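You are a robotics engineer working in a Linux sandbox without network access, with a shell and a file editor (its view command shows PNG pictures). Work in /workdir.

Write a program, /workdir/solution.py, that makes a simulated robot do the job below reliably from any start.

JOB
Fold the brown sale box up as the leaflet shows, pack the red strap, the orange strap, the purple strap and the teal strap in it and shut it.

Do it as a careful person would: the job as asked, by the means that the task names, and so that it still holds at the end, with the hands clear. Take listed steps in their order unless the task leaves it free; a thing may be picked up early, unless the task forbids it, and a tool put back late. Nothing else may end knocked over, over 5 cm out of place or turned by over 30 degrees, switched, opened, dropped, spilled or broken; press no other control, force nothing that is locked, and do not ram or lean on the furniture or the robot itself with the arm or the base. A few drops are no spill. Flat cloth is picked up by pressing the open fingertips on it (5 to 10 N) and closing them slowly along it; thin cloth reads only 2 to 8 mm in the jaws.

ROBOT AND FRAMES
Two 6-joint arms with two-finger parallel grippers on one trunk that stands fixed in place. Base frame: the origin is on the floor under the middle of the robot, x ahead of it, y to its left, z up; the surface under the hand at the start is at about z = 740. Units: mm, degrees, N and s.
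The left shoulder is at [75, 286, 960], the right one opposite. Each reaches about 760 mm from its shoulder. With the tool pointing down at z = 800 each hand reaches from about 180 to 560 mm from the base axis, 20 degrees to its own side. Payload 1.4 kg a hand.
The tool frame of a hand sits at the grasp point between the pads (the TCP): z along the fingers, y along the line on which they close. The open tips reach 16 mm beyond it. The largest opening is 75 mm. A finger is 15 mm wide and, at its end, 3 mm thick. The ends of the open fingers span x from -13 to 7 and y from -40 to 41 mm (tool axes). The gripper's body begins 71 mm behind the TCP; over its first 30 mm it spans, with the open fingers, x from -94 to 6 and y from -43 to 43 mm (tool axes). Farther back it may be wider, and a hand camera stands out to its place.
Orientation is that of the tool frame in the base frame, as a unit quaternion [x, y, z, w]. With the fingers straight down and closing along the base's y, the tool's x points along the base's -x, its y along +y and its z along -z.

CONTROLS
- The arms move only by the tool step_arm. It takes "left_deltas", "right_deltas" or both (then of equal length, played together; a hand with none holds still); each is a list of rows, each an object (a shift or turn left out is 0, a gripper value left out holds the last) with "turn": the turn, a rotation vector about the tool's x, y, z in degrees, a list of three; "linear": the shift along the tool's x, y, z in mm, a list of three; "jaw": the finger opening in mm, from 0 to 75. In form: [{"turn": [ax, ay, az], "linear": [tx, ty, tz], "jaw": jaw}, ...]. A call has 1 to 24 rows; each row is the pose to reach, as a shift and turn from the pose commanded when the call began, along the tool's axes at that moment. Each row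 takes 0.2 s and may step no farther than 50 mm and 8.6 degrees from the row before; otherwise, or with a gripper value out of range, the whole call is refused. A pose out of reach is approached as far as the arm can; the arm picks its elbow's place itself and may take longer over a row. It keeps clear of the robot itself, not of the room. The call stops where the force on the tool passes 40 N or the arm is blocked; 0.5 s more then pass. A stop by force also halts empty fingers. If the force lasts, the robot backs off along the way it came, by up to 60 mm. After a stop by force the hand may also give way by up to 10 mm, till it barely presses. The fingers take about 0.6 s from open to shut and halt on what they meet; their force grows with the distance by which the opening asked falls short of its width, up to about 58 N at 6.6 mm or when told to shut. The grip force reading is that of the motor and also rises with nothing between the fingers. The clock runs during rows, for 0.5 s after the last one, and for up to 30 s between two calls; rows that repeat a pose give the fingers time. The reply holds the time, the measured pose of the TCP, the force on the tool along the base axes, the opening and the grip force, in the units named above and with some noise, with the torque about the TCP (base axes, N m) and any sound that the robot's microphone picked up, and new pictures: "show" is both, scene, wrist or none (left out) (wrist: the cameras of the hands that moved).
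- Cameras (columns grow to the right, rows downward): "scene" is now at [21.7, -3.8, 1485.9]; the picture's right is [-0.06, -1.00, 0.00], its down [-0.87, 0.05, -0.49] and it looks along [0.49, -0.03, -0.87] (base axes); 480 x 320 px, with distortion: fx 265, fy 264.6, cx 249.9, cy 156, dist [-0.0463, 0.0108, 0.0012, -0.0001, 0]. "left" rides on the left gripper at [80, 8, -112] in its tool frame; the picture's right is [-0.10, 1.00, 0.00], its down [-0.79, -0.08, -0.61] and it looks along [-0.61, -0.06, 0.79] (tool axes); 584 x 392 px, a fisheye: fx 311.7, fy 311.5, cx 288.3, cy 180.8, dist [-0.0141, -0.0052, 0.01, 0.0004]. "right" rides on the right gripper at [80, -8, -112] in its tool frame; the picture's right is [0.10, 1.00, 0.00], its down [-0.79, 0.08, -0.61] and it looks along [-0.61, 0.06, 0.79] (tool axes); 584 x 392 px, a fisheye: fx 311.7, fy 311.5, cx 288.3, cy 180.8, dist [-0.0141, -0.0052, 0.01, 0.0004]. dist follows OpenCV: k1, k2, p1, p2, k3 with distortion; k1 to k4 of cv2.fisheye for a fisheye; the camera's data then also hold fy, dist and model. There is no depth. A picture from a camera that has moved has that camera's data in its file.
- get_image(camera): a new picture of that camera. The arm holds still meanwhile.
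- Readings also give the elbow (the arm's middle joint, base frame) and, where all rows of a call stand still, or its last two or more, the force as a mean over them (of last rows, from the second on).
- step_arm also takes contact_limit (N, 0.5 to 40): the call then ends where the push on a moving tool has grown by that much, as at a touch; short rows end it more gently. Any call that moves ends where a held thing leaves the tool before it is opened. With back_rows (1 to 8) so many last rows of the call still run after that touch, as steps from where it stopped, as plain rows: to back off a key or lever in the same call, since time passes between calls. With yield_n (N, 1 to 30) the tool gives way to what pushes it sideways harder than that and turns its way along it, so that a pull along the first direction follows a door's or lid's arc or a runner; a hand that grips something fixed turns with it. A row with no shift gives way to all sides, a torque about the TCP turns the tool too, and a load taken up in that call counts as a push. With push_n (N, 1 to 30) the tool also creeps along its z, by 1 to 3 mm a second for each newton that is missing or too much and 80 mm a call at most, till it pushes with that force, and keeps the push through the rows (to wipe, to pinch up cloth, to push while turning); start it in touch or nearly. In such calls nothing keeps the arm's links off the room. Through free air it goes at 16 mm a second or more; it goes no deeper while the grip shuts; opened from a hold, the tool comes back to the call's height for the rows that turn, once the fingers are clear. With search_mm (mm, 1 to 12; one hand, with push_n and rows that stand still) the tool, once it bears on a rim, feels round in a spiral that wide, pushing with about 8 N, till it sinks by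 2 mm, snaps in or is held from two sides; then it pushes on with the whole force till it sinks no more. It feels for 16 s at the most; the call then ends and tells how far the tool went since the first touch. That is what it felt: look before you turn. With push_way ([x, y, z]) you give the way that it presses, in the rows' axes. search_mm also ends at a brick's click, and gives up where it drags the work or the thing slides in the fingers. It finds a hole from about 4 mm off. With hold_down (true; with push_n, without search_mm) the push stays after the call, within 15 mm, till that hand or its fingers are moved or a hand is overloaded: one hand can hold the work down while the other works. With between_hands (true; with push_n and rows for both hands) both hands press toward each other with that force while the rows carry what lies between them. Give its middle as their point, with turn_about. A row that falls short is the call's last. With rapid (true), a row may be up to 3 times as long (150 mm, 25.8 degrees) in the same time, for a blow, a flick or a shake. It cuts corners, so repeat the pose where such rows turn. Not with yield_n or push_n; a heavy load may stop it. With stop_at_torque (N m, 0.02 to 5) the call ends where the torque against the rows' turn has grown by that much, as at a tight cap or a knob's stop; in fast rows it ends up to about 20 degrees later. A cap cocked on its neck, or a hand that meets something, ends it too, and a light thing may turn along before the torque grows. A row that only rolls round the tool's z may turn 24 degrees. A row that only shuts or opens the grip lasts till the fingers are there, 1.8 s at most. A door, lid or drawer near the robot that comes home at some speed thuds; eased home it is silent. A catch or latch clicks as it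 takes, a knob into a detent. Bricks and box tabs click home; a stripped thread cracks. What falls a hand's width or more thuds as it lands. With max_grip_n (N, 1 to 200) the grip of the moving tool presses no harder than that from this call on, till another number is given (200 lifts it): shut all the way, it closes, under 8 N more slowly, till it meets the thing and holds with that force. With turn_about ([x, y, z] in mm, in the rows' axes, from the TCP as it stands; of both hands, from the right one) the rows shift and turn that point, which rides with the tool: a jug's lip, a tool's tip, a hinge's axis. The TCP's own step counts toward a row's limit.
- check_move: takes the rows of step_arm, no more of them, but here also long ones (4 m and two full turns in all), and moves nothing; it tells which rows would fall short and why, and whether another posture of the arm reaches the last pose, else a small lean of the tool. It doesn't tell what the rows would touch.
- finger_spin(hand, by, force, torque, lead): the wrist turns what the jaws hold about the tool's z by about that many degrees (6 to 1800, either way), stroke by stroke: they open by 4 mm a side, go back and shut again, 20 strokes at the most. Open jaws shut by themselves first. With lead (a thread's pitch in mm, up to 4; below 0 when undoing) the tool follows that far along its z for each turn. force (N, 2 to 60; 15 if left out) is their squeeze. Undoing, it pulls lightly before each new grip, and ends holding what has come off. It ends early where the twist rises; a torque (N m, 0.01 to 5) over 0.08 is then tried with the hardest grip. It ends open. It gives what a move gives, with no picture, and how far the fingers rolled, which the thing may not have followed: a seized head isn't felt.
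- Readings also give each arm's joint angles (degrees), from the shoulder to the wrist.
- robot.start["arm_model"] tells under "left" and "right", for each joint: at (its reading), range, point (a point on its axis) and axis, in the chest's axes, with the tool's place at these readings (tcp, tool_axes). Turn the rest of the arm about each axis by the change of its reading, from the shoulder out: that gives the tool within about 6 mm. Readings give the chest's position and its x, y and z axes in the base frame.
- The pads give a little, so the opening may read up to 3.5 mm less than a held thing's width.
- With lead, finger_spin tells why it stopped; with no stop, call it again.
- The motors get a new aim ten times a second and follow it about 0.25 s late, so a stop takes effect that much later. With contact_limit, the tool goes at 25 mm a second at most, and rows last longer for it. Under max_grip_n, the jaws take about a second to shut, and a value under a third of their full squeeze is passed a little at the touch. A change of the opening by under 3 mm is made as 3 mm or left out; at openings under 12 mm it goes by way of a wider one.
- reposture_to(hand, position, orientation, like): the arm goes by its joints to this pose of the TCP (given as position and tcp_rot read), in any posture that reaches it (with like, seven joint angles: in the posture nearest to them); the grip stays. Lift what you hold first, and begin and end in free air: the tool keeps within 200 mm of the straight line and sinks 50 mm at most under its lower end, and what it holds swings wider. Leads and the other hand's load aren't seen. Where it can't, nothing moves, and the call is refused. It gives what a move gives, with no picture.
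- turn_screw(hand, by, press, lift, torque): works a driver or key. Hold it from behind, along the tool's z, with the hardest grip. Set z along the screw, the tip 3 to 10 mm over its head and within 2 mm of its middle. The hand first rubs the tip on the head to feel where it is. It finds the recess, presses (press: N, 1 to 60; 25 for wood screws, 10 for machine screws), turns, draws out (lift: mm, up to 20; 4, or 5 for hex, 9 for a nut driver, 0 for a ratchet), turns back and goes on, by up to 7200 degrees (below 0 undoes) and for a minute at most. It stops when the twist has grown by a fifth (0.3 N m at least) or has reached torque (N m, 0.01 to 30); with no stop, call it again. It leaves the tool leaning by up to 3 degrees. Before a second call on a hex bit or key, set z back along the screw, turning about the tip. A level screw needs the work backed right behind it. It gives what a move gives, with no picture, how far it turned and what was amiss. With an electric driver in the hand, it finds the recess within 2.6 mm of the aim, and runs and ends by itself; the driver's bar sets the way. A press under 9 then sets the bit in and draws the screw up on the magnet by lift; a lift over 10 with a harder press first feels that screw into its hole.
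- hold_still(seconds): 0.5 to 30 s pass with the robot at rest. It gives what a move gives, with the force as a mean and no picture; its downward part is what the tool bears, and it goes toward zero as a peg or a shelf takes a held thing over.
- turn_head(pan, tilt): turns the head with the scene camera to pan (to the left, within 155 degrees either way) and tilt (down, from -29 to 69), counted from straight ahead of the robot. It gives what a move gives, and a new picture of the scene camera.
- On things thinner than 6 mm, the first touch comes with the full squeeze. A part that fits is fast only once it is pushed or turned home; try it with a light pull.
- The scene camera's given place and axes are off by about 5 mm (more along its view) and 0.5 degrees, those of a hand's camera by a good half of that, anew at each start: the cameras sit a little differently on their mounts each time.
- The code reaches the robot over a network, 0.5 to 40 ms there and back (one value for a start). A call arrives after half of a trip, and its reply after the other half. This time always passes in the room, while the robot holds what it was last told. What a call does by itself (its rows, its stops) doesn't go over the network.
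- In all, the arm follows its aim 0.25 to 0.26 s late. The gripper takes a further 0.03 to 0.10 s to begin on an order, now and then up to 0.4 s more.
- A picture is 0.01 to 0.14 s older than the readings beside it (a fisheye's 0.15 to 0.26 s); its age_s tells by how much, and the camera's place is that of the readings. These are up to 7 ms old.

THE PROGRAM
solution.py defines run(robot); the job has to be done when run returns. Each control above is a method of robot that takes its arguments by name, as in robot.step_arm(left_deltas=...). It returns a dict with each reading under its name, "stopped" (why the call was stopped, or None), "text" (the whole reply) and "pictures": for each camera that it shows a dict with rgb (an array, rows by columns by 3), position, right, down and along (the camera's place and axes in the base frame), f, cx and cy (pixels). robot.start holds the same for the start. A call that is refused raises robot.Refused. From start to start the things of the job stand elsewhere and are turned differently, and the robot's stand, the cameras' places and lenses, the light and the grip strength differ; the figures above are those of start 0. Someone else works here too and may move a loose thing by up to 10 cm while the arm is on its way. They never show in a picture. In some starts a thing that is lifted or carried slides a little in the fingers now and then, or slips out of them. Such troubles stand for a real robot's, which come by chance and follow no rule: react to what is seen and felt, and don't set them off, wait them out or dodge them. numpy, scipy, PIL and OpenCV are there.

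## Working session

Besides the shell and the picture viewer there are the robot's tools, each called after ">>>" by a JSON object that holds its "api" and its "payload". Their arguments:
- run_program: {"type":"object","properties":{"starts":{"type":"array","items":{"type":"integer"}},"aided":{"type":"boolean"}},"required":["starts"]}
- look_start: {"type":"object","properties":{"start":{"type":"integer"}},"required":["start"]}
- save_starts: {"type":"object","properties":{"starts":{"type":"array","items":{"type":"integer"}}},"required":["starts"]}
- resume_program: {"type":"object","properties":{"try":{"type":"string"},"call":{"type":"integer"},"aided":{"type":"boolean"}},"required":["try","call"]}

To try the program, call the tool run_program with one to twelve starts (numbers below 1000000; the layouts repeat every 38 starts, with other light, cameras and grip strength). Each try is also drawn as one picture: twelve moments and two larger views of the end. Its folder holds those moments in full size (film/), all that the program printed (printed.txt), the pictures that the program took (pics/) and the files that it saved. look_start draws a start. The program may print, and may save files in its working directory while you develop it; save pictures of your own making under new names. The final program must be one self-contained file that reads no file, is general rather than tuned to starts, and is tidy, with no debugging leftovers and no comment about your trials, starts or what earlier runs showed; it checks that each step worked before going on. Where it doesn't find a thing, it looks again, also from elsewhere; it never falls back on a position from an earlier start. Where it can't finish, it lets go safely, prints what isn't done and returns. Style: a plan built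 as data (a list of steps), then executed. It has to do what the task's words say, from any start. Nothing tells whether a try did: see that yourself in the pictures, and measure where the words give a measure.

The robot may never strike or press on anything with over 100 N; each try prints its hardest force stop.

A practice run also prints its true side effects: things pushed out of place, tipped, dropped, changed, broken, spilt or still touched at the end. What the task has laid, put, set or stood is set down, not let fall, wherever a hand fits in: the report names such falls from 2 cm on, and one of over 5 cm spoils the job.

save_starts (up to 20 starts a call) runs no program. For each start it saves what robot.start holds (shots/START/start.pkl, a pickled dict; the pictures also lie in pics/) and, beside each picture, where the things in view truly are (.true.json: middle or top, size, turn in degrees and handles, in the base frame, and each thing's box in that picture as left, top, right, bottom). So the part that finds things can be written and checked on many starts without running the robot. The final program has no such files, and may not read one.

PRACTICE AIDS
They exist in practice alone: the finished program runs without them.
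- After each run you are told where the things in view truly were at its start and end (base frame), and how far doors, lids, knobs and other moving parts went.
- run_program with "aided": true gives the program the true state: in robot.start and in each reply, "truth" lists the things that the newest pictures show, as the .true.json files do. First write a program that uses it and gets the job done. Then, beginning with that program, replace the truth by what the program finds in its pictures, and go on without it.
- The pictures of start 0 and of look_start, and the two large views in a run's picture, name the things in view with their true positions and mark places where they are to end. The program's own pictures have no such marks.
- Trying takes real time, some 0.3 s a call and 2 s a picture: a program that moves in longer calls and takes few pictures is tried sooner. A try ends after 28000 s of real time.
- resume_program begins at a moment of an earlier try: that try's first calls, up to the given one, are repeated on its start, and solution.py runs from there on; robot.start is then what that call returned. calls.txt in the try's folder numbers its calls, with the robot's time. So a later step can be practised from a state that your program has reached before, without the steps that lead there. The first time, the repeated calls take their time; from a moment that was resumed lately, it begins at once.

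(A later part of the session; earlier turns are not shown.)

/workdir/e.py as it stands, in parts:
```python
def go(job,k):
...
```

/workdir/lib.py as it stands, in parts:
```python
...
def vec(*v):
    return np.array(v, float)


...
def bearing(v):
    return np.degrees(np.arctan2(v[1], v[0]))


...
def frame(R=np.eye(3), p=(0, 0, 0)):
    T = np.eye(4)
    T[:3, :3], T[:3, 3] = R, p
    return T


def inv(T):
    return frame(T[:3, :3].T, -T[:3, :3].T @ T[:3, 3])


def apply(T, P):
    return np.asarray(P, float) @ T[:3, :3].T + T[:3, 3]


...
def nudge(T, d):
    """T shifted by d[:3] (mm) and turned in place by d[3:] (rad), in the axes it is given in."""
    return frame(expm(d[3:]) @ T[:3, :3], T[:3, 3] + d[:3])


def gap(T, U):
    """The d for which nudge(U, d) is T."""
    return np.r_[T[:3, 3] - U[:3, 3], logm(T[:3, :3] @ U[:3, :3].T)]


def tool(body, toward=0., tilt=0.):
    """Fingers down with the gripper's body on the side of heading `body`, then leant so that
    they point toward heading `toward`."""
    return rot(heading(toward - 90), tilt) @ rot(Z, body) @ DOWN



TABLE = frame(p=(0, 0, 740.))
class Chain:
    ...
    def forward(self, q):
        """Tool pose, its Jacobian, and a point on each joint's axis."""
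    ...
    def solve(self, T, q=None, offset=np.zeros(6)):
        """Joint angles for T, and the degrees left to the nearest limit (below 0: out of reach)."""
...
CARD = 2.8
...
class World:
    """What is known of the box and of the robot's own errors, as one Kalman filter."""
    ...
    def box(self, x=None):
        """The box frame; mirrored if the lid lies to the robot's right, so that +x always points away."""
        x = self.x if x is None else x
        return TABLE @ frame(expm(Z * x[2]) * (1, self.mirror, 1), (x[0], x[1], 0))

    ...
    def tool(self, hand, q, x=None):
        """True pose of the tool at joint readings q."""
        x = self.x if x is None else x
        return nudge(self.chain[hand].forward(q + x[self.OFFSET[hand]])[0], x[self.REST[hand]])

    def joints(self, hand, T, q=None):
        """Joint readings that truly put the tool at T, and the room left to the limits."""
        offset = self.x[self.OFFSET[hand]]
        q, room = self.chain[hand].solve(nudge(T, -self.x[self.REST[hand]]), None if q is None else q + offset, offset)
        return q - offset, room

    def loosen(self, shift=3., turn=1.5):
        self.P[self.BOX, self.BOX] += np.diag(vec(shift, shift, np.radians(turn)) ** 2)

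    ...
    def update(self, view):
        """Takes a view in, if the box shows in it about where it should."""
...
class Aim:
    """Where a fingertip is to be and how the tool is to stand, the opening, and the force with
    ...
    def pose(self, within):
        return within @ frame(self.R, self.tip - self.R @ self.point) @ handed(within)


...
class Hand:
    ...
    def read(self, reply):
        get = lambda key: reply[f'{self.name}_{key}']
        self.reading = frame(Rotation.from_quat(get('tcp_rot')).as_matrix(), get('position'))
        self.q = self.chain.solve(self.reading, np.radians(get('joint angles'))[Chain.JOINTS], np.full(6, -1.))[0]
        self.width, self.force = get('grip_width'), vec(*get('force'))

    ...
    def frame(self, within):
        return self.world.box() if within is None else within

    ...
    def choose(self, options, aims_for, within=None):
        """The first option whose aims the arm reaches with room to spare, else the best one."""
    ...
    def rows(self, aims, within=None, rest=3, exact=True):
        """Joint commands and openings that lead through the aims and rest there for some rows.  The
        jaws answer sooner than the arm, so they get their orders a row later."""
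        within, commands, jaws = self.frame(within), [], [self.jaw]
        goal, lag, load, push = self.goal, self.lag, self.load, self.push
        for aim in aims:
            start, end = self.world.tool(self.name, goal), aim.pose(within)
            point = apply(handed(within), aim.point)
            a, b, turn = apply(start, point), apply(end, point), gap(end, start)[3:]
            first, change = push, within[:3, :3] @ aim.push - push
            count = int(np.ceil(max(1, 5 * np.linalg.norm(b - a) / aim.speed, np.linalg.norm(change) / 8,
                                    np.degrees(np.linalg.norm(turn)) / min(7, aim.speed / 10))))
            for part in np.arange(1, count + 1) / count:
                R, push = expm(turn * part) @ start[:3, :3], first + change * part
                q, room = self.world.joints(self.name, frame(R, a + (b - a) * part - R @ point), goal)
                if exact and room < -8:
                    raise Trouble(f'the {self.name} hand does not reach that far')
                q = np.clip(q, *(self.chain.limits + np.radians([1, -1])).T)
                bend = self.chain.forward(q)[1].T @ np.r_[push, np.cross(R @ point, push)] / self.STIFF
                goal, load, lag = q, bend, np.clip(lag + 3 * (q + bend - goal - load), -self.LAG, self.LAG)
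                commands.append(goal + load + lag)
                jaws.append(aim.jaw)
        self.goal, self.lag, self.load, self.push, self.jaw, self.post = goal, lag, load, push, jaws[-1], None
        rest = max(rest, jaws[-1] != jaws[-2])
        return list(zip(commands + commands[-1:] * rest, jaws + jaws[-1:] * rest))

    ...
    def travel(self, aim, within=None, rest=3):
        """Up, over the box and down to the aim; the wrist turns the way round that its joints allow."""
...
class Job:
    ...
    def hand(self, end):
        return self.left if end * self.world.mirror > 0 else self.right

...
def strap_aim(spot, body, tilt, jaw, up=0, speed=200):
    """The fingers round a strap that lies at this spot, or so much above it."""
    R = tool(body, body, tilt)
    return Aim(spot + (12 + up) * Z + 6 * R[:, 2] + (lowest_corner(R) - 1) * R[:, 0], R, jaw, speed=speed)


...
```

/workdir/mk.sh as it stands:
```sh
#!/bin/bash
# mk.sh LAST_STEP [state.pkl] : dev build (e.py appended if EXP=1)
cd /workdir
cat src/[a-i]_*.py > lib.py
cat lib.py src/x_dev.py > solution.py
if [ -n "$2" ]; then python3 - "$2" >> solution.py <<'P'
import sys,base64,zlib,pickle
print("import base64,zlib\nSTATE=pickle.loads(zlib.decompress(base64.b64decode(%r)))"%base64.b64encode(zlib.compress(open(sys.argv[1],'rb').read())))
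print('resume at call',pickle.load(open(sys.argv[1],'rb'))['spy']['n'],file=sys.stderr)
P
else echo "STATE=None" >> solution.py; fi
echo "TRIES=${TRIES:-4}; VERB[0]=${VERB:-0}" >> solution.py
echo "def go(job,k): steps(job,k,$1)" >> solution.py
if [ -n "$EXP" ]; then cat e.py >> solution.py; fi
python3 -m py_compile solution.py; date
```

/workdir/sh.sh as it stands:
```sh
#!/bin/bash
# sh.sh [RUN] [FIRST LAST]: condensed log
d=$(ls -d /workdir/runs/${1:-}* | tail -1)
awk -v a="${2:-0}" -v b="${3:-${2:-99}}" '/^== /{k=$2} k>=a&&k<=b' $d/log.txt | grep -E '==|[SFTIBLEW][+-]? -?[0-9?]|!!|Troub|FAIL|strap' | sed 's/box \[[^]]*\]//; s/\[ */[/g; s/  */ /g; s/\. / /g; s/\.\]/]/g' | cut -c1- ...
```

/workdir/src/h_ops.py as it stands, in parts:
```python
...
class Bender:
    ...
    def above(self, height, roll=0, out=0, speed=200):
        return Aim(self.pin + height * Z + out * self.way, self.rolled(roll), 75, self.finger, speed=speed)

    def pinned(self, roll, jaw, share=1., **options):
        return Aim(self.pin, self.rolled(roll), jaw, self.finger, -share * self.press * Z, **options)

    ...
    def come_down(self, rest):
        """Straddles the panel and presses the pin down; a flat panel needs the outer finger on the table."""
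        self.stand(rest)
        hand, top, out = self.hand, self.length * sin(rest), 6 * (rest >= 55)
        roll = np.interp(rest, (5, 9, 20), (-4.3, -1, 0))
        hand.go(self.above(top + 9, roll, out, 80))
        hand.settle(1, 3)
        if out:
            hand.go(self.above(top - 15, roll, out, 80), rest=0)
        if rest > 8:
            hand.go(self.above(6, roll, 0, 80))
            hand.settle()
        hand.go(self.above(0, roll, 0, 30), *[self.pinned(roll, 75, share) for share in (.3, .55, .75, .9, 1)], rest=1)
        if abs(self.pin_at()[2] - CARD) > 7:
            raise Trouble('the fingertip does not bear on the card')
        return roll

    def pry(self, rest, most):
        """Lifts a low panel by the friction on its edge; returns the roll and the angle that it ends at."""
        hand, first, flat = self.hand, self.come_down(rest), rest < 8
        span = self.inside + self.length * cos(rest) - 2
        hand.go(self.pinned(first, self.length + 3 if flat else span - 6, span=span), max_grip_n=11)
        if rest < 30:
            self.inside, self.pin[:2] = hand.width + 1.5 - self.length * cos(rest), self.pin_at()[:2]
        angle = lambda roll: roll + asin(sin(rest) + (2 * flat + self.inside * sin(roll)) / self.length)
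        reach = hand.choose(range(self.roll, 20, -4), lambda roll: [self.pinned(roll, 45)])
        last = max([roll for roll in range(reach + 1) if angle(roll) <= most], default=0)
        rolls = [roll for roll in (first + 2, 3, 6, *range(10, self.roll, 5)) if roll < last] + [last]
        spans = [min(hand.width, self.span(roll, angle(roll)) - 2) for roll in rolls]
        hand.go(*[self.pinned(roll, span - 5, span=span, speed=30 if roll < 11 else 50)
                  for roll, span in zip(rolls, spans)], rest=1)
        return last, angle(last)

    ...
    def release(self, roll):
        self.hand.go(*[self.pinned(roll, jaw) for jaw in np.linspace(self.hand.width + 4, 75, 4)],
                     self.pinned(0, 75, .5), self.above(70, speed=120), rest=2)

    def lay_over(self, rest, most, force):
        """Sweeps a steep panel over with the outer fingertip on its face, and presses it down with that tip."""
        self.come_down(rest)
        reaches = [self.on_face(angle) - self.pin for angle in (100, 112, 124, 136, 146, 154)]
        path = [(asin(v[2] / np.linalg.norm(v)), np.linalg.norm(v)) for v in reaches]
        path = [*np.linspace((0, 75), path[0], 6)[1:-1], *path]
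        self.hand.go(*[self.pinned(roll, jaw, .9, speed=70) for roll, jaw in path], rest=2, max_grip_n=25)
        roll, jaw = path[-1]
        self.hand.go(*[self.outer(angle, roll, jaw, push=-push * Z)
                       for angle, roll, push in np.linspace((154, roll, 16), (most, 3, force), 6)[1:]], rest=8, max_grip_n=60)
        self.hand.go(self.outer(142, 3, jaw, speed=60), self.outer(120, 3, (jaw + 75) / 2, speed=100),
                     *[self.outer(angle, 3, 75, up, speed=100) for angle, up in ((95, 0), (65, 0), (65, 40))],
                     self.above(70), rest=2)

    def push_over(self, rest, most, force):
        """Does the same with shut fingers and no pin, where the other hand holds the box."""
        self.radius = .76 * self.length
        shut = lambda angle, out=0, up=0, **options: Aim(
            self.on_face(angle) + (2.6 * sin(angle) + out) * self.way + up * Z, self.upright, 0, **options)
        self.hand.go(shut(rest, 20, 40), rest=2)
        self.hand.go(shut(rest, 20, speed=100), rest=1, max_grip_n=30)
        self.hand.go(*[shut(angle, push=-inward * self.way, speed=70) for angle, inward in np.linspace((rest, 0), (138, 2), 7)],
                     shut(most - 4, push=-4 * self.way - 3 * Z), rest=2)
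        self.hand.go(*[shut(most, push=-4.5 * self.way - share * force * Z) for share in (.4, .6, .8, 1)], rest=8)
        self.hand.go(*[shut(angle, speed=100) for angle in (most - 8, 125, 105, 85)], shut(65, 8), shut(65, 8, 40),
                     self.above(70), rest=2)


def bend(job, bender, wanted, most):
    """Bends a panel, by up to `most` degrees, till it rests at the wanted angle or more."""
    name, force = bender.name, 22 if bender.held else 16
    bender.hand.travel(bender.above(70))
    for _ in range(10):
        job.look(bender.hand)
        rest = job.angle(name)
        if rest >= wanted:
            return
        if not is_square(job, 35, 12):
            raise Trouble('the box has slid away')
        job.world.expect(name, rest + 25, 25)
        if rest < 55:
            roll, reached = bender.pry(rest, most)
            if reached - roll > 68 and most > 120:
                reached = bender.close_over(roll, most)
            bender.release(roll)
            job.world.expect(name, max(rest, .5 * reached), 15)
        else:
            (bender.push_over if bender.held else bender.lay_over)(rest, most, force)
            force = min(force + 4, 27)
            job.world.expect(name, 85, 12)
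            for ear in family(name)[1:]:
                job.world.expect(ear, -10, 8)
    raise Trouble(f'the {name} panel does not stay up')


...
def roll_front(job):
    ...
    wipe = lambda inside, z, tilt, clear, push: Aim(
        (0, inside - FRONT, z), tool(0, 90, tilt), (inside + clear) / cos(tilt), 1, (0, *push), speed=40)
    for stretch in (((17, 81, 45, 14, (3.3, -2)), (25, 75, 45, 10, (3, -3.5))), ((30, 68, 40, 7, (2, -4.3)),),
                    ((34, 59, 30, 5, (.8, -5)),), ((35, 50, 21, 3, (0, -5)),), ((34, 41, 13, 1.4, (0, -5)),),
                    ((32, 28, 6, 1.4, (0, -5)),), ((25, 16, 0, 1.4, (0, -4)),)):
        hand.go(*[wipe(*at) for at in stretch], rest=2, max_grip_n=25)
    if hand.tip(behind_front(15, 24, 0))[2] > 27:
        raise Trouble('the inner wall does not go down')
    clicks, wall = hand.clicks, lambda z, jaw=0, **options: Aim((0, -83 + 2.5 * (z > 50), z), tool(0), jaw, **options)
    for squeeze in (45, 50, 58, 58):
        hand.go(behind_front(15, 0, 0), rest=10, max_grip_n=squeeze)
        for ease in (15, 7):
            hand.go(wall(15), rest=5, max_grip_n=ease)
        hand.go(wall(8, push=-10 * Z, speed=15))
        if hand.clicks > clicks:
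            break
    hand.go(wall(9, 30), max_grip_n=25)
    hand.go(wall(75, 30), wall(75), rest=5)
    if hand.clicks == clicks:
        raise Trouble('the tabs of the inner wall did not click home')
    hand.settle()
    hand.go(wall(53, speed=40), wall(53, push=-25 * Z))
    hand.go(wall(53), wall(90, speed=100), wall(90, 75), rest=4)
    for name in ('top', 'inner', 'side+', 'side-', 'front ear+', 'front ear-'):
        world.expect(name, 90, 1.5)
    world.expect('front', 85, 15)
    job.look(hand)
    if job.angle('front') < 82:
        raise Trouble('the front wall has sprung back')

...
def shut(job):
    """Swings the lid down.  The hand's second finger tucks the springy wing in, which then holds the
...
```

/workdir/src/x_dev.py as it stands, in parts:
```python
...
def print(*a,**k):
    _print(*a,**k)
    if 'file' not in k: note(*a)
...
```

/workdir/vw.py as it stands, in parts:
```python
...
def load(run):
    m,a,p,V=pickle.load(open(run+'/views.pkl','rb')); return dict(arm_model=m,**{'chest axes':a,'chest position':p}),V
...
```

```bash
cd /workdir && python3 - <<'P'
import re
s=open('src/h_ops.py').read()
s=s.replace("""    def pinned(self, roll, jaw, share=1., **options):""","""    def watching(self):
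        \"\"\"From beyond the panel's edge its angle shows best.\"\"\"
        return self.above(70, out=self.inside + self.length - 15)

    def pinned(self, roll, jaw, share=1., **options):""")
s=s.replace("roll = np.interp(rest, (5, 9, 20), (-4.3, -1, 0))","roll = np.interp(rest, (10, 14, 20), (-4.3, -1, 0))")
s=s.replace("hand, first, flat = self.hand, self.come_down(rest), rest < 8","hand, first, flat = self.hand, self.come_down(rest), rest < 13")
s=s.replace("span=span), max_grip_n=11)","span=span), max_grip_n=14)")
s=s.replace("""        hand.go(*[self.pinned(roll, span - 5, span=span, speed=30 if roll < 11 else 50)
                  for roll, span in zip(rolls, spans)], rest=1)""","""        hand.go(*[self.pinned(roll, span - 5 - 3.2 * (k % 2), span=span, speed=30 if roll < 16 else 50)
                  for k, (roll, span) in enumerate(zip(rolls, spans))], rest=1)""")
s=s.replace("self.pinned(0, 75, .5), self.above(70, speed=120), rest=2)","self.pinned(0, 75, .5), self.above(70, speed=120), self.watching(), rest=2)")
s=s.replace("""                     self.above(70), rest=2)

    def push_over""","""                     self.watching(), rest=2)

    def push_over""")
s=s.replace("""shut(65, 8, 40),
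                     self.above(70), rest=2)""","""shut(65, 8, 40),
                     self.watching(), rest=2)""")
s=s.replace("bender.hand.travel(bender.above(70))","bender.hand.travel(bender.watching())")
s=s.replace("Aim((0, -83 + 2.5 * (z > 50), z)","Aim((0, -83 + 1.5 * (z > 50), z)").replace("wall(53, push=-25 * Z)","wall(53, push=-23 * Z)")
open('src/h_ops.py','w').write(s)
P
TRIES=1 ./mk.sh 16 runs/098_start1/s14.pkl
```

```text
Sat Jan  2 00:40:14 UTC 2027resume at call 359
```

>>> {"api": "resume_program", "payload": {"try": "098_start1", "call": 359, "aided": true}}

```text
start 1: the program ran to its end; ended at 775 s after 0 calls; force stops 0; side effects: none; picture: runs/100_start1/film.png
truly, at the start (base frame, mm): brown sale box middle [390.0, -96.0, 741.0], turned 1.0 degrees; red strap middle [642.0, 340.0, 750.0], turned 92.0 degrees; brown sale box inside top [390.0, -94.0, 743.0], turned 1.0 degrees; orange strap middle [520.0, 357.0, 750.0], turned -107.0 degrees; purple strap middle [430.0, -369.0, 750.0], turned 40.0 degrees; teal strap middle [517.0, -411.0, 750.0], turned 61.0 degrees; brown sale box left lid wing middle [289.0, 122.0, 741.0], turned to 0.0 degrees (shut 90.0, open 0.0); brown sale box lid middle [385.0, 121.0, 741.0], turned to 0.0 degrees (shut 90.0, open 0.0); brown sale box left back ear middle [282.0, 12.0, 741.0], turned to 0.0 degrees (shut 90.0, open 0.0); brown sale box back wall middle [387.0, 15.0, 741.0], turned to -0.0 degrees (shut 90.0, open 0.0); brown sale box left front ear middle [287.0, -211.0, 741.0], turned to -0.0 degrees (shut 90.0, open 0.0); brown sale box front wall middle [393.0, -207.0, 741.0], turned to -0.0 degrees (shut 90.0, open 0.0); brown sale box wall top middle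 [394.0, -235.0, 741.0], turned to -0.0 degrees (shut 90.0, open 0.0); brown sale box inner wall middle [395.0, -263.0, 741.0], turned to 0.0 degrees (shut 90.0, open 0.0); brown sale box lid flap middle [382.0, 222.0, 741.0], turned to 0.0 degrees (shut 90.0, open 0.0); brown sale box left side middle [284.0, -99.0, 741.0], turned to -0.0 degrees (shut 90.0, open 0.0)
truly, at the end (base frame, mm): brown sale box middle [399.0, -107.0, 742.0], turned 1.0 degrees; red strap middle [529.0, 274.0, 750.0], turned 84.0 degrees; brown sale box inside top [399.0, -106.0, 743.0], turned 1.0 degrees; orange strap middle [520.0, 357.0, 750.0], turned -107.0 degrees; purple strap middle [525.0, -319.0, 750.0], turned 48.0 degrees; teal strap middle [517.0, -411.0, 750.0], turned 61.0 degrees; brown sale box lid flap middle [391.0, 189.0, 761.0], turned to 97.4 degrees (shut 90.0, open 0.0); brown sale box lid middle [393.0, 110.0, 741.0], turned to 0.0 degrees (shut 90.0, open 0.0); brown sale box right lid wing middle [489.0, 115.0, 742.0], turned to 0.1 degrees (shut 90.0, open 0.0); brown sale box left lid wing middle [297.0, 111.0, 742.0], turned to 0.2 degrees (shut 90.0, open 0.0); brown sale box back wall middle [396.0, 4.0, 741.0], turned to -0.0 degrees (shut 90.0, open 0.0); brown sale box right back ear middle [450.0, -22.0, 766.0], turned to 88.1 degrees (shut 90.0, open 0.0); brown sale box left back ear middle [343.0, -27.0, 766.0], turned to 92.4 degrees (shut 90.0, open 0.0); brown sale box wall top middle [401.0, -191.0, 790.0], turned to 93.9 degrees (shut 90.0, open 0.0); brown sale box right side middle [480.0, -105.0, 766.0], turned to 90.3 degrees (shut 90.0, open 0.0); brown sale box left side middle [317.0, -109.0, 766.0], turned to 89.7 degrees (shut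 90.0, open 0.0)
truly, parts that move: brown sale box left lid wing turns from 90 (shut) to 0 (open) degrees: 0 at the start, 0 to 0.2 on the way, 0.2 at the end; brown sale box lid turns from 90 (shut) to 0 (open) degrees: 0 at the start, 0 to 0 on the way, 0 at the end; brown sale box left back ear turns from 90 (shut) to 0 (open) degrees: 0 at the start, 0 to 92.4 on the way, 92.4 at the end; brown sale box back wall turns from 90 (shut) to 0 (open) degrees: -0 at the start, -0 to -0 on the way, -0 at the end; brown sale box left front ear turns from 90 (shut) to 0 (open) degrees: -0 at the start, -0 to -0 on the way, -0 at the end; brown sale box front wall turns from 90 (shut) to 0 (open) degrees: -0 at the start, -0 to -0 on the way, -0 at the end; brown sale box wall top turns from 90 (shut) to 0 (open) degrees: -0 at the start, -0 to 93.9 on the way, 93.9 at the end; brown sale box inner wall turns from 90 (shut) to 0 (open) degrees: 0 at the start, 0 to 0 on the way, 0 at the end
Trouble in "crease the far wing": the left hand does not reach that far
FAILED 14 crease the far wing
```

```bash
cd /workdir && python3 - <<'P'
s=open('src/h_ops.py').read()
s=s.replace("""        return self.above(70, out=self.inside + self.length - 15)
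""","""        return self.hand.choose([self.above(70, out=out) for out in (55, 35, 0)], lambda aim: [aim])
""")
open('src/h_ops.py','w').write(s)
P
TRIES=1 ./mk.sh 16 runs/098_start1/s14.pkl
```

```text
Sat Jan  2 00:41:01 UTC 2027resume at call 359
```

>>> {"api": "resume_program", "payload": {"try": "098_start1", "call": 359, "aided": true}}

```text
start 1: the program ran to its end; ended at 1019 s after 102 calls; force stops 0; side effects: none; picture: runs/101_start1/film.png
truly, at the start (base frame, mm): brown sale box middle [390.0, -96.0, 741.0], turned 1.0 degrees; red strap middle [642.0, 340.0, 750.0], turned 92.0 degrees; brown sale box inside top [390.0, -94.0, 743.0], turned 1.0 degrees; orange strap middle [520.0, 357.0, 750.0], turned -107.0 degrees; purple strap middle [430.0, -369.0, 750.0], turned 40.0 degrees; teal strap middle [517.0, -411.0, 750.0], turned 61.0 degrees; brown sale box left lid wing middle [289.0, 122.0, 741.0], turned to 0.0 degrees (shut 90.0, open 0.0); brown sale box lid middle [385.0, 121.0, 741.0], turned to 0.0 degrees (shut 90.0, open 0.0); brown sale box left back ear middle [282.0, 12.0, 741.0], turned to 0.0 degrees (shut 90.0, open 0.0); brown sale box back wall middle [387.0, 15.0, 741.0], turned to -0.0 degrees (shut 90.0, open 0.0); brown sale box left front ear middle [287.0, -211.0, 741.0], turned to -0.0 degrees (shut 90.0, open 0.0); brown sale box front wall middle [393.0, -207.0, 741.0], turned to -0.0 degrees (shut 90.0, open 0.0); brown sale box wall top middle [394.0, -235.0, 741.0], turned to -0.0 degrees (shut 90.0, open 0.0); brown sale box inner wall middle [395.0, -263.0, 741.0], turned to 0.0 degrees (shut 90.0, open 0.0); brown sale box lid flap middle [382.0, 222.0, 741.0], turned to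 0.0 degrees (shut 90.0, open 0.0); brown sale box left side middle [284.0, -99.0, 741.0], turned to -0.0 degrees (shut 90.0, open 0.0)
truly, at the end (base frame, mm): brown sale box middle [399.0, -109.0, 741.0], turned 1.0 degrees; red strap middle [529.0, 274.0, 750.0], turned 84.0 degrees; brown sale box inside top [399.0, -107.0, 743.0], turned 1.0 degrees; orange strap middle [520.0, 357.0, 750.0], turned -107.0 degrees; purple strap middle [525.0, -319.0, 750.0], turned 48.0 degrees; teal strap middle [517.0, -411.0, 750.0], turned 61.0 degrees; brown sale box lid flap middle [393.0, 129.0, 888.0], turned to 97.2 degrees (shut 90.0, open 0.0); brown sale box wall top middle [401.0, -192.0, 790.0], turned to 93.8 degrees (shut 90.0, open 0.0); brown sale box front wall middle [401.0, -196.0, 766.0], turned to 89.4 degrees (shut 90.0, open 0.0); brown sale box left lid wing middle [306.0, 71.0, 836.0], turned to 50.8 degrees (shut 90.0, open 0.0); brown sale box inner wall middle [401.0, -188.0, 766.0], turned to 85.4 degrees (shut 90.0, open 0.0); brown sale box left side middle [317.0, -111.0, 766.0], turned to 89.6 degrees (shut 90.0, open 0.0); brown sale box lid middle [394.0, 80.0, 823.0], turned to -0.1 degrees (shut 90.0, open 0.0); brown sale box right lid wing middle [469.0, 73.0, 840.0], turned to 97.3 degrees (shut 90.0, open 0.0); brown sale box left back ear middle [343.0, -28.0, 766.0], turned to 92.3 degrees (shut 90.0, open 0.0); brown sale box right side middle [480.0, -107.0, 766.0], turned to 90.3 degrees (shut 90.0, open 0.0)
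truly, parts that move: brown sale box left lid wing turns from 90 (shut) to 0 (open) degrees: 0 at the start, 0 to 91.2 on the way, 50.8 at the end; brown sale box lid turns from 90 (shut) to 0 (open) degrees: 0 at the start, -0.8 to 9.2 on the way, -0.1 at the end; brown sale box left back ear turns from 90 (shut) to 0 (open) degrees: 0 at the start, 0 to 92.4 on the way, 92.3 at the end; brown sale box back wall turns from 90 (shut) to 0 (open) degrees: -0 at the start, -0.1 to 89.3 on the way, 38.6 at the end; brown sale box left front ear turns from 90 (shut) to 0 (open) degrees: -0 at the start, -0 to -0 on the way, -0 at the end; brown sale box front wall turns from 90 (shut) to 0 (open) degrees: -0 at the start, -0 to 89.4 on the way, 89.4 at the end; brown sale box wall top turns from 90 (shut) to 0 (open) degrees: -0 at the start, -0 to 93.9 on the way, 93.8 at the end; brown sale box inner wall turns from 90 (shut) to 0 (open) degrees: 0 at the start, 0 to 85.4 on the way, 85.4 at the end
```

```bash
cd /workdir && ./sh.sh "" 14 17
```

```text
== 14 crease the far wing | call 359 t775 
 368 l d[-5.4 3.1 -3.4] F[1 0 22] w46 g0 W+ 3
 v1 l 0.91/0.95 err [7.7 1.6 -0.3] W+ 9(3) 
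 378 l d[-5 3.3 -2.9] F[0 -1 22] w42 g0 W+ 22
 v2 l 0.95/0.89 err [8.3 1.6 -0.3] W+ 17(22) 
 389 l d[-2.6 -0.9 -1.2] F[3 -0 20] w71 g11 W+ 23
 !! stop 390 stopped in row 15 (left hand): the held thing left the tool; the commanded 
 393 l d[4 4.1 -2.8] F[5 2 20] w37 g0 W+ 51
 v3 l 0.96/0.94 err [6.6 1.3 -0.3] W+ 50(51) 
 404 l d[-1.4 -2.3 -0.9] F[-0 -0 22] w61 g2 W+ 69
 405 l d[-5.2 3.4 -4 ] F[-2 2 24] w23 g0 W+ 148
 406 l d[-5.1 3.4 -5.3] F[-1 1 25] w11 g0 W+ 165
 407 l d[6.1 0.9 2.2] F[-0 -0 2] w75 g0 W+ 97
 v4 l 0.96/0.97 err [5.1 -1.1 -0.7] W+ 96(97) 
== 15 crease the near wing | call 408 t885 
 416 l d[1 -1.3 0.5] F[-4 2 21] w51 g0 W- 5
 v6 l 1.00/0.96 err [6.5 -0.7 -0.7] W- 3(5) 
 423 l d[-2.6 -1.2 0 ] F[-4 2 21] w54 g0 W- 59
 424 l d[-0.4 0.1 0.6] F[3 -1 -1] w75 g0 W- 27
 v7 l 0.99/0.97 err [6.4 -0 -0.9] W- 28(27) 
 435 l d[-5.9 -1.2 -0.4] F[-3 0 20] w42 g0 W- 91
 436 l d[0.6 -0.8 -0.9] F[3 -2 0] w75 g0 W- 45
 v8 l 1.00/0.99 err [7.2 -0.5 -0.9] W- 46(45) 
== 16 fold the back wall up | call 437 t955 
 448 l d[-9.4 2.4 -0 ] F[0 -1 2] w20 g4 W- 56
 450 l d[1 12.9 -6.8] F[-3 6 -3] w2 g16 W- 90 B 61
 451 l d[1.1 -0.3 -0.8] F[2 -1 -1] w59 g0 W- 51 B 20
 v11 l 0.88/0.95 err [8.5 1.7 -0.2] B 20(20) W- 50(51) 
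 457 l d[0.2 1.5 -1 ] F[-3 2 0] w0 g11 L 9 B 89
 458 l d[0.4 -1 0.1] F[-3 -1 -0] w0 g11 L -0 B 39
 v12 s 0.92/0.96 err [10 -1.8 -0.1] B 38(39) 
== 17 | call 461 t1019
```

```bash
cd /workdir && sed -i 's/span=span), max_grip_n=14)/span=span), max_grip_n=17)/' src/h_ops.py && TRIES=1 ./mk.sh 21 runs/101_start1/s17.pkl
```

```text
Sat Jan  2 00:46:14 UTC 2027resume at call 461
```

>>> {"api": "resume_program", "payload": {"try": "101_start1", "call": 461, "aided": true}}

```text
start 1: the program ran to its end; ended at 1038 s after 8 calls; force stops 0; side effects: luggage red is still touched; picture: runs/102_start1/film.png
truly, at the start (base frame, mm): brown sale box middle [390.0, -96.0, 741.0], turned 1.0 degrees; red strap middle [642.0, 340.0, 750.0], turned 92.0 degrees; brown sale box inside top [390.0, -94.0, 743.0], turned 1.0 degrees; orange strap middle [520.0, 357.0, 750.0], turned -107.0 degrees; purple strap middle [430.0, -369.0, 750.0], turned 40.0 degrees; teal strap middle [517.0, -411.0, 750.0], turned 61.0 degrees; brown sale box left lid wing middle [289.0, 122.0, 741.0], turned to 0.0 degrees (shut 90.0, open 0.0); brown sale box lid middle [385.0, 121.0, 741.0], turned to 0.0 degrees (shut 90.0, open 0.0); brown sale box left back ear middle [282.0, 12.0, 741.0], turned to 0.0 degrees (shut 90.0, open 0.0); brown sale box back wall middle [387.0, 15.0, 741.0], turned to -0.0 degrees (shut 90.0, open 0.0); brown sale box left front ear middle [287.0, -211.0, 741.0], turned to -0.0 degrees (shut 90.0, open 0.0); brown sale box front wall middle [393.0, -207.0, 741.0], turned to -0.0 degrees (shut 90.0, open 0.0); brown sale box wall top middle [394.0, -235.0, 741.0], turned to -0.0 degrees (shut 90.0, open 0.0); brown sale box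 inner wall middle [395.0, -263.0, 741.0], turned to 0.0 degrees (shut 90.0, open 0.0); brown sale box lid flap middle [382.0, 222.0, 741.0], turned to 0.0 degrees (shut 90.0, open 0.0); brown sale box left side middle [284.0, -99.0, 741.0], turned to -0.0 degrees (shut 90.0, open 0.0)
truly, at the end (base frame, mm): brown sale box middle [399.0, -109.0, 741.0], turned 1.0 degrees; red strap middle [114.0, 238.0, 926.0], turned 43.0 degrees; brown sale box inside top [399.0, -107.0, 743.0], turned 1.0 degrees; orange strap middle [520.0, 357.0, 750.0], turned -107.0 degrees; purple strap middle [525.0, -319.0, 750.0], turned 48.0 degrees; teal strap middle [517.0, -411.0, 750.0], turned 61.0 degrees; brown sale box left lid wing middle [306.0, 71.0, 836.0], turned to 50.8 degrees (shut 90.0, open 0.0); brown sale box lid flap middle [393.0, 129.0, 888.0], turned to 97.2 degrees (shut 90.0, open 0.0); brown sale box wall top middle [401.0, -192.0, 790.0], turned to 93.8 degrees (shut 90.0, open 0.0); brown sale box front wall middle [401.0, -196.0, 766.0], turned to 89.4 degrees (shut 90.0, open 0.0); brown sale box inner wall middle [401.0, -188.0, 766.0], turned to 85.4 degrees (shut 90.0, open 0.0); brown sale box lid middle [394.0, 80.0, 823.0], turned to -0.1 degrees (shut 90.0, open 0.0); brown sale box left side middle [317.0, -111.0, 766.0], turned to 89.6 degrees (shut 90.0, open 0.0); brown sale box left back ear middle [343.0, -28.0, 766.0], turned to 92.3 degrees (shut 90.0, open 0.0); brown sale box right lid wing middle [469.0, 73.0, 840.0], turned to 97.3 degrees (shut 90.0, open 0.0); brown sale box back wall middle [396.0, -3.0, 757.0], turned to 38.6 degrees (shut 90.0, open 0.0)
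truly, parts that move: brown sale box left lid wing turns from 90 (shut) to 0 (open) degrees: 0 at the start, 0 to 91.2 on the way, 50.8 at the end; brown sale box lid turns from 90 (shut) to 0 (open) degrees: 0 at the start, -0.8 to 9.2 on the way, -0.1 at the end; brown sale box left back ear turns from 90 (shut) to 0 (open) degrees: 0 at the start, 0 to 92.4 on the way, 92.3 at the end; brown sale box back wall turns from 90 (shut) to 0 (open) degrees: -0 at the start, -0.1 to 38.6 on the way, 38.6 at the end; brown sale box left front ear turns from 90 (shut) to 0 (open) degrees: -0 at the start, -0 to -0 on the way, -0 at the end; brown sale box front wall turns from 90 (shut) to 0 (open) degrees: -0 at the start, -0 to 89.4 on the way, 89.4 at the end; brown sale box wall top turns from 90 (shut) to 0 (open) degrees: -0 at the start, -0 to 93.9 on the way, 93.8 at the end; brown sale box inner wall turns from 90 (shut) to 0 (open) degrees: 0 at the start, 0 to 85.4 on the way, 85.4 at the end
Trouble in "pack the red strap": left hand out of reach, approached as far as the arm can: row 4 (row 4: the arm would meet the robot's body; short by 8.0 mm and 1.0 degrees)
FAILED 17 pack the red strap
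```

```bash
cd /workdir && ./sh.sh "" 17 22
```

```text
== 17 pack the red strap | call 461 t1019 
 strap red l [544.8 273.9] ([529.0, 274.0, 750.0], 0)
 464 l d[-2.3 0.3 -0.2] F[-1 -0 2] w75 g0 W- 51 BE- 92 B 39 FE- 90 F 89 T 94 I 85 FL 97 S- 90 FE+ 90 S+ 90 W+ 97 BE+ 88
 !! left hand OOR: row 4 (row 4: the arm would meet the robot's body; short by 8.0 mm and 1.0 degrees)
Trouble in "pack the red strap": left hand out of reach, approached as far as the arm can: row 4 (row 4: the arm would meet the robot's body; short by
FAILED 17 pack the red strap
```

```bash
cd /workdir && cat src/b_kin.py; cat runs/102_start1/log.txt | cut -c1-200; tail -8 runs/102_start1/calls.txt | cut -c1-250
```

```text
class Chain:
    """Kinematics of one arm; angles in radians."""
    JOINTS = [0, 1, 3, 4, 5, 6]
    STRAIGHT = np.radians(14)

    def __init__(self, start, hand):
        model = start['arm_model'][hand]
        chest = frame(np.array(start['chest axes'], float).T, start['chest position'])
        pick = lambda key: np.array(model[key], float)[self.JOINTS]
        self.at, self.limits = np.radians(pick('at')), np.radians(pick('range'))
        self.limits[2, 0] = self.STRAIGHT
        self.points, self.axes = apply(chest, pick('point')), unit(pick('axis') @ chest[:3, :3].T)
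        self.home = chest @ frame(expm(logm(np.array(model['tool_axes'], float).T)), model['tcp'])

    def forward(self, q):
        """Tool pose, its Jacobian, and a point on each joint's axis."""
        R, t, points, axes = np.eye(3), np.zeros(3), [], []
        for turn, point, axis in zip(expm(self.axes * (q - self.at)[:, None]), self.points, self.axes):
            points.append(R @ point + t)
            axes.append(R @ axis)
            t = t + R @ (point - turn @ point)
            R = R @ turn
        T, points, axes = frame(R, t) @ self.home, np.array(points), np.array(axes)
        return T, np.r_[np.cross(axes, T[:3, 3] - points).T, axes.T], points

    def solve(self, T, q=None, offset=np.zeros(6)):
        """Joint angles for T, and the degrees left to the nearest limit (below 0: out of reach)."""
        q = np.radians([0, 20, 80, 50, 90, 0.]) if q is None else q.copy()
        weight = vec(1, 1, 1, 200, 200, 200)
        for _ in range(30):
            now, J, _ = self.forward(q)
            e, J = gap(T, now) * weight, J * weight[:, None]
            if np.linalg.norm(e) < .05:
                break
            step = np.linalg.solve(J.T @ J + 25 * np.eye(6), J.T @ e)
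            q += step * min(1, .45 / np.abs(step).max())
            q[2] = max(q[2], self.STRAIGHT + offset[2])
        room = np.degrees(np.minimum(q - offset - self.limits[:, 0], self.limits[:, 1] - q + offset).min())
        return q, room - np.linalg.norm(e)

== 17 pack the red strap | call 461 t1019 
  strap red l [544.8 273.9] ([529.0, 274.0, 750.0], 0)
    464 l d[-2.3  0.3 -0.2] F[-1. -0.  2.] w75 g0 W- 51 BE- 92 B 39 FE- 90 F 89 T 94 I 85 FL 97 S- 90 FE+ 90 S+ 90 W+ 97 BE+ 88
   !! left hand OOR: row 4 (row 4: the arm would meet the robot's body; short by 8.0 mm and 1.0 degrees)
Trouble in "pack the red strap": left hand out of reach, approached as far as the arm can: row 4 (row 4: the arm would meet the robot's body; short by 8.0 mm and 1.0 degrees)
FAILED 17 pack the red strap
462 1023.4 s step_arm
463 1023.4 s get_image
464 1025.1 s step_arm
465 1026.2 s step_arm
466 1030.7 s step_arm
467 1031.7 s step_arm
468 1037.1 s step_arm
469 1038.4 s step_arm
```

View /workdir/runs/102_start1/film.png

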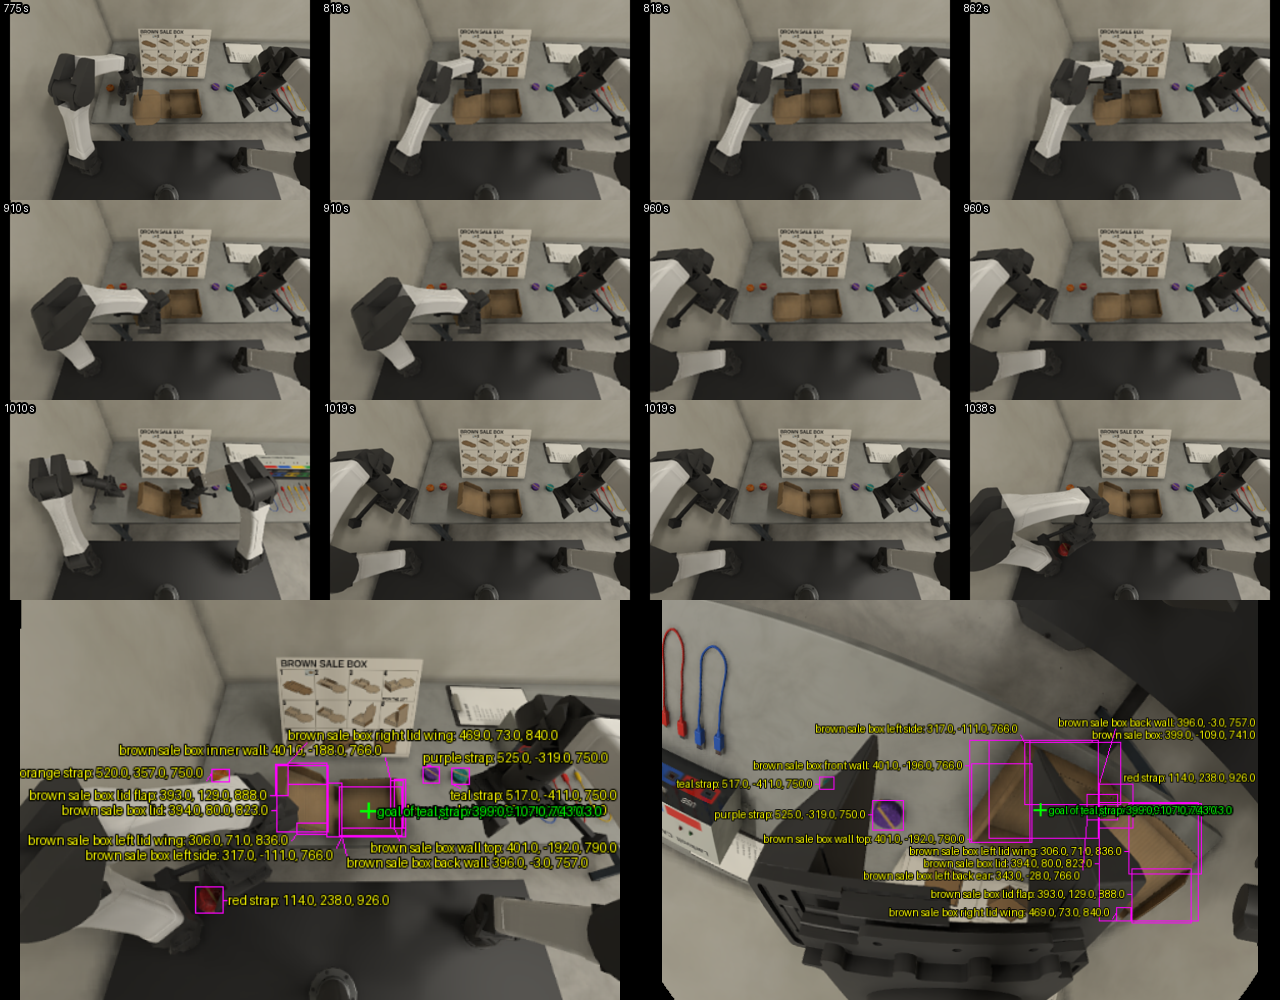

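```bash
cd /workdir && cat t5.py | head -30; cat > t6.py <<'P'
import pickle,sys
from lib import *
np.set_printoptions(precision=1,suppress=True,linewidth=200)
st=pickle.load(open('runs/101_start1/s17.pkl','rb'))
w=World(st['start']); w.__dict__.update(st['w'])
print(np.degrees(w.chain['left'].limits).T)
corner=vec(30,30,CARD)
for tilt in (0,8,16,24,30):
    for up in (62,0):
        a=strap_aim(corner,-45,tilt,0,up); q,r=w.joints('left',a.pose(w.box())); print(tilt,up,np.degrees(q),round(r,1))
    spot=apply(inv(w.box())@TABLE,st['job']['straps']['red']); body=bearing(spot-apply(inv(w.box()),w.chain['left'].points[0]))
    q,r=w.joints('left',strap_aim(spot,body,tilt,0,65).pose(w.box())); print('   pick',np.degrees(q),round(r,1))
P
python3 t6.py
```

```text
from lib import *
import pickle,time
from lay import things
np.set_printoptions(precision=1,suppress=True,linewidth=200)
for s in range(38):
    st=pickle.load(open(f'shots/{s}/start.pkl','rb')); w=World(st); v=Picture(st['pictures']['scene']); T=things(s); b=T['brown sale box']
    t=time.time(); w.search_box(v,np.arange(0,360,4)); c=w.x[:3]*(1,1,57.3); sh=w.fit(v,w.x)[2]; ok=w.update(v); t=time.time()-t
    tr=vec(*b['centre'][:2],wrap(b['yaw']+(abs(b['yaw'])>90)*180))
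    sp=[w.find_strap(v,c) for c in STRAPS]
    print(s,w.mirror,c-tr,'%.2f'%sh,w.x[:3]*(1,1,57.3)-tr,'edge',w.bare_table(v)[0],[None if p is None else int(np.linalg.norm(p[:2]-T[c+' strap']['centre'][:2])) for p,c in zip(sp,STRAPS)],'%.1f'%t)
[[-148.  -88.   14.  -88.    2. -118.]
 [ 173.  118.  175.   88.  178.  118.]]
0 62 [ 44.8  58.1  52.6 422.5  89.5   2. ] -425.6
0 0 [ 44.8  30.8 118.3 359.7  89.5   2. ] -480.0
   pick [ 3.  82.8 14.  95.1 89.6  1.1] -65.0
8 62 [44.8 88.5 14.  97.1 89.7  2.1] -165.8
8 0 [44.8 90.4 14.  81.7 89.7  2.1] -81.9
   pick [ 3.  59.9 49.5 65.5 89.6  1.1] 22.4
16 62 [44.9 65.4 39.2 62.3 89.8  2.1] 25.2
16 0 [44.9 68.3 47.6 51.  89.8  2.1] 33.6
   pick [ 3.  49.4 69.3 48.3 89.6  1.1] 39.7
24 62 [44.9 53.3 63.5 42.1 90.   2.1] 45.9
24 0 [44.9 58.5 68.4 32.  90.   2.1] 54.4
   pick [ 3.  41.7 84.3 32.9 89.6  1.1] 55.1
30 62 [45.  47.5 76.  29.4 90.1  2.1] 58.6
30 0 [45.  53.7 79.8 19.4 90.1  2.1] 64.3
   pick [ 3.  37.3 93.9 21.8 89.6  1.1] 66.2
```

```bash
cd /workdir && python3 - <<'P'
s=open('src/b_kin.py').read()
old=s[s.index("    def solve("):]
new='''    def solve(self, T, q=None, offset=np.zeros(6), firm=200):
        """Joint angles for T, and the degrees left to the nearest limit (below 0: out of reach).  Out of
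        reach, the tool leans the more to get to its place, the less firm its turn is."""
        q = np.radians([0, 20, 80, 50, 90, 0.]) if q is None else q.copy()
        weight, elbow = vec(1, 1, 1, firm, firm, firm), np.eye(6)[2]
        least_squares = lambda J, e: np.linalg.solve(J.T @ J + 25 * np.eye(6), J.T @ e)
        for _ in range(30):
            now, J, _ = self.forward(q)
            e, J = gap(T, now) * weight, J * weight[:, None]
            step, left = least_squares(J, e), elbow * (self.STRAIGHT + offset - q)
            if step[2] < left[2]:
                step = left + least_squares(J * (1 - elbow), e - J @ left)
            if np.linalg.norm(J @ step) < .05:
                break
            q += step * min(1, .45 / np.abs(step).max())
        room = np.degrees(np.minimum(q - offset - self.limits[:, 0], self.limits[:, 1] - q + offset).min())
        return q, room - np.linalg.norm(e)
'''
s=s.replace(old,new); open('src/b_kin.py','w').write(s)
s=open('src/e_world.py').read()
old=s[s.index("    def joints("):s.index("    def loosen(")]
new='''    def joints(self, hand, T, q=None, firm=200):
        """Joint readings that truly put the tool at T, and the room left to the limits."""
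        offset, T = self.x[self.OFFSET[hand]], nudge(T, -self.x[self.REST[hand]])
        q, room = self.chain[hand].solve(T, None if q is None else q + offset, offset, firm)
        return q - offset, room

'''
s=s.replace(old,new); open('src/e_world.py','w').write(s)
s=open('src/f_hand.py').read()
s=s.replace("q, room = self.world.joints(self.name, frame(R, a + (b - a) * part - R @ point), goal)","T = frame(R, a + (b - a) * part - R @ point)\n                q, room = self.world.joints(self.name, T, goal, 200 if exact else 40)")
open('src/f_hand.py','w').write(s)
P
cat src/[a-i]_*.py > lib.py; cat >> t6.py <<'P'
for up in (100,150,200):
    a=strap_aim(corner,-45,16,0,up); T=a.pose(w.box()); q,r=w.joints('left',T,None,40); print(up,np.degrees(q),r,gap(T,w.tool('left',q))*(1,1,1,57,57,57))
P
python3 t6.py
```

```text
[[-148.  -88.   14.  -88.    2. -118.]
 [ 173.  118.  175.   88.  178.  118.]]
0 62 [44.8 78.4 14.  82.5 89.5  2.1] -36.4
0 0 [44.8 85.1 14.  77.1 89.5  2. ] -30.5
   pick [ 3.  78.3 14.  89.5 89.6  1.1] -6.9
8 62 [44.8 78.1 14.  79.7 89.7  2.1] -14.1
8 0 [44.8 84.9 14.  74.2 89.7  2.1] -8.0
   pick [ 3.  59.9 49.5 65.5 89.6  1.1] 22.4
16 62 [44.9 65.4 39.2 62.3 89.8  2.1] 25.2
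16 0 [44.9 68.3 47.6 51.  89.8  2.1] 33.6
   pick [ 3.  49.4 69.3 48.3 89.6  1.1] 39.7
24 62 [44.9 53.3 63.5 42.1 90.   2.1] 45.9
24 0 [44.9 58.5 68.4 32.  90.   2.1] 54.4
   pick [ 3.  41.7 84.3 32.9 89.6  1.1] 55.1
30 62 [45.  47.5 76.  29.4 90.1  2.1] 58.6
30 0 [45.  53.7 79.8 19.4 90.1  2.1] 64.3
   pick [ 3.  37.3 93.9 21.8 89.6  1.1] 66.2
100 [44.9 67.  27.4 72.4 89.8  2.1] 13.364790009346478 [ 0.  -0.   0.   0.1  0.1  0. ]
150 [44.9 68.  14.  81.8 89.8  2.1] -2.2123685190298077 [ 0.2 -0.2  0.1  2.2  2.2  0. ]
200 [44.9 62.4 14.  82.4 89.8  2.1] -5.7418281144676735 [ 0.6 -0.6  0.4  5.7  5.7  0. ]
```

```bash
cd /workdir && TRIES=1 ./mk.sh 21 runs/101_start1/s17.pkl
```

```text
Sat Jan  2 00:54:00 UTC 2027resume at call 461
```

>>> {"api": "resume_program", "payload": {"try": "101_start1", "call": 461, "aided": true}}

```text
start 1: the program ran to its end; ended at 1162 s after 74 calls; force stops 0; side effects: sale box lid is still touched; sale box roll is still touched; sale box flap is still touched; sale box left side is still touched; picture: runs/103_start1/film.png
truly, at the start (base frame, mm): brown sale box middle [390.0, -96.0, 741.0], turned 1.0 degrees; red strap middle [642.0, 340.0, 750.0], turned 92.0 degrees; brown sale box inside top [390.0, -94.0, 743.0], turned 1.0 degrees; orange strap middle [520.0, 357.0, 750.0], turned -107.0 degrees; purple strap middle [430.0, -369.0, 750.0], turned 40.0 degrees; teal strap middle [517.0, -411.0, 750.0], turned 61.0 degrees; brown sale box left lid wing middle [289.0, 122.0, 741.0], turned to 0.0 degrees (shut 90.0, open 0.0); brown sale box lid middle [385.0, 121.0, 741.0], turned to 0.0 degrees (shut 90.0, open 0.0); brown sale box left back ear middle [282.0, 12.0, 741.0], turned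 to 0.0 degrees (shut 90.0, open 0.0); brown sale box back wall middle [387.0, 15.0, 741.0], turned to -0.0 degrees (shut 90.0, open 0.0); brown sale box left front ear middle [287.0, -211.0, 741.0], turned to -0.0 degrees (shut 90.0, open 0.0); brown sale box front wall middle [393.0, -207.0, 741.0], turned to -0.0 degrees (shut 90.0, open 0.0); brown sale box wall top middle [394.0, -235.0, 741.0], turned to -0.0 degrees (shut 90.0, open 0.0); brown sale box inner wall middle [395.0, -263.0, 741.0], turned to 0.0 degrees (shut 90.0, open 0.0); brown sale box lid flap middle [382.0, 222.0, 741.0], turned to 0.0 degrees (shut 90.0, open 0.0); brown sale box left side middle [284.0, -99.0, 741.0], turned to -0.0 degrees (shut 90.0, open 0.0)
truly, at the end (base frame, mm): brown sale box middle [438.0, -149.0, 741.0], turned 1.0 degrees; red strap middle [462.0, -109.0, 753.0], turned 42.0 degrees; brown sale box inside top [438.0, -148.0, 743.0], turned 1.0 degrees; orange strap middle [402.0, -108.0, 753.0], turned -161.0 degrees; purple strap middle [463.0, -177.0, 753.0], turned 96.0 degrees; teal strap middle [403.0, -179.0, 753.0], turned 125.0 degrees; brown sale box left front ear middle [388.0, -234.0, 766.0], turned to 89.6 degrees (shut 90.0, open 0.0); brown sale box wall top middle [440.0, -233.0, 790.0], turned to 94.9 degrees (shut 90.0, open 0.0); brown sale box inner wall middle [440.0, -229.0, 766.0], turned to 84.3 degrees (shut 90.0, open 0.0); brown sale box front wall middle [440.0, -236.0, 766.0], turned to 89.4 degrees (shut 90.0, open 0.0); brown sale box left lid wing middle [349.0, -138.0, 836.0], turned to 48.8 degrees (shut 90.0, open 0.0); brown sale box lid middle [438.0, -124.0, 844.0], turned to 48.1 degrees (shut 90.0, open 0.0); brown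 sale box lid flap middle [439.0, -185.0, 878.0], turned to 133.5 degrees (shut 90.0, open 0.0); brown sale box left side middle [357.0, -151.0, 766.0], turned to 89.8 degrees (shut 90.0, open 0.0); brown sale box left back ear middle [382.0, -68.0, 766.0], turned to 91.9 degrees (shut 90.0, open 0.0); brown sale box back wall middle [436.0, -63.0, 766.0], turned to 90.5 degrees (shut 90.0, open 0.0)
truly, parts that move: brown sale box left lid wing turns from 90 (shut) to 0 (open) degrees: 0 at the start, 0 to 72.1 on the way, 48.8 at the end; brown sale box lid turns from 90 (shut) to 0 (open) degrees: 0 at the start, -0.3 to 48.1 on the way, 48.1 at the end; brown sale box left back ear turns from 90 (shut) to 0 (open) degrees: 0 at the start, 0 to 92.3 on the way, 91.9 at the end; brown sale box back wall turns from 90 (shut) to 0 (open) degrees: -0 at the start, -0 to 90.5 on the way, 90.5 at the end; brown sale box left front ear turns from 90 (shut) to 0 (open) degrees: -0 at the start, -0 to 89.6 on the way, 89.6 at the end; brown sale box front wall turns from 90 (shut) to 0 (open) degrees: -0 at the start, -0 to 89.5 on the way, 89.4 at the end; brown sale box wall top turns from 90 (shut) to 0 (open) degrees: -0 at the start, -0 to 94.9 on the way, 94.9 at the end; brown sale box inner wall turns from 90 (shut) to 0 (open) degrees: 0 at the start, 0 to 85.4 on the way, 84.3 at the end
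Trouble in "shut the lid": the lid jams
FAILED 21 shut the lid
```

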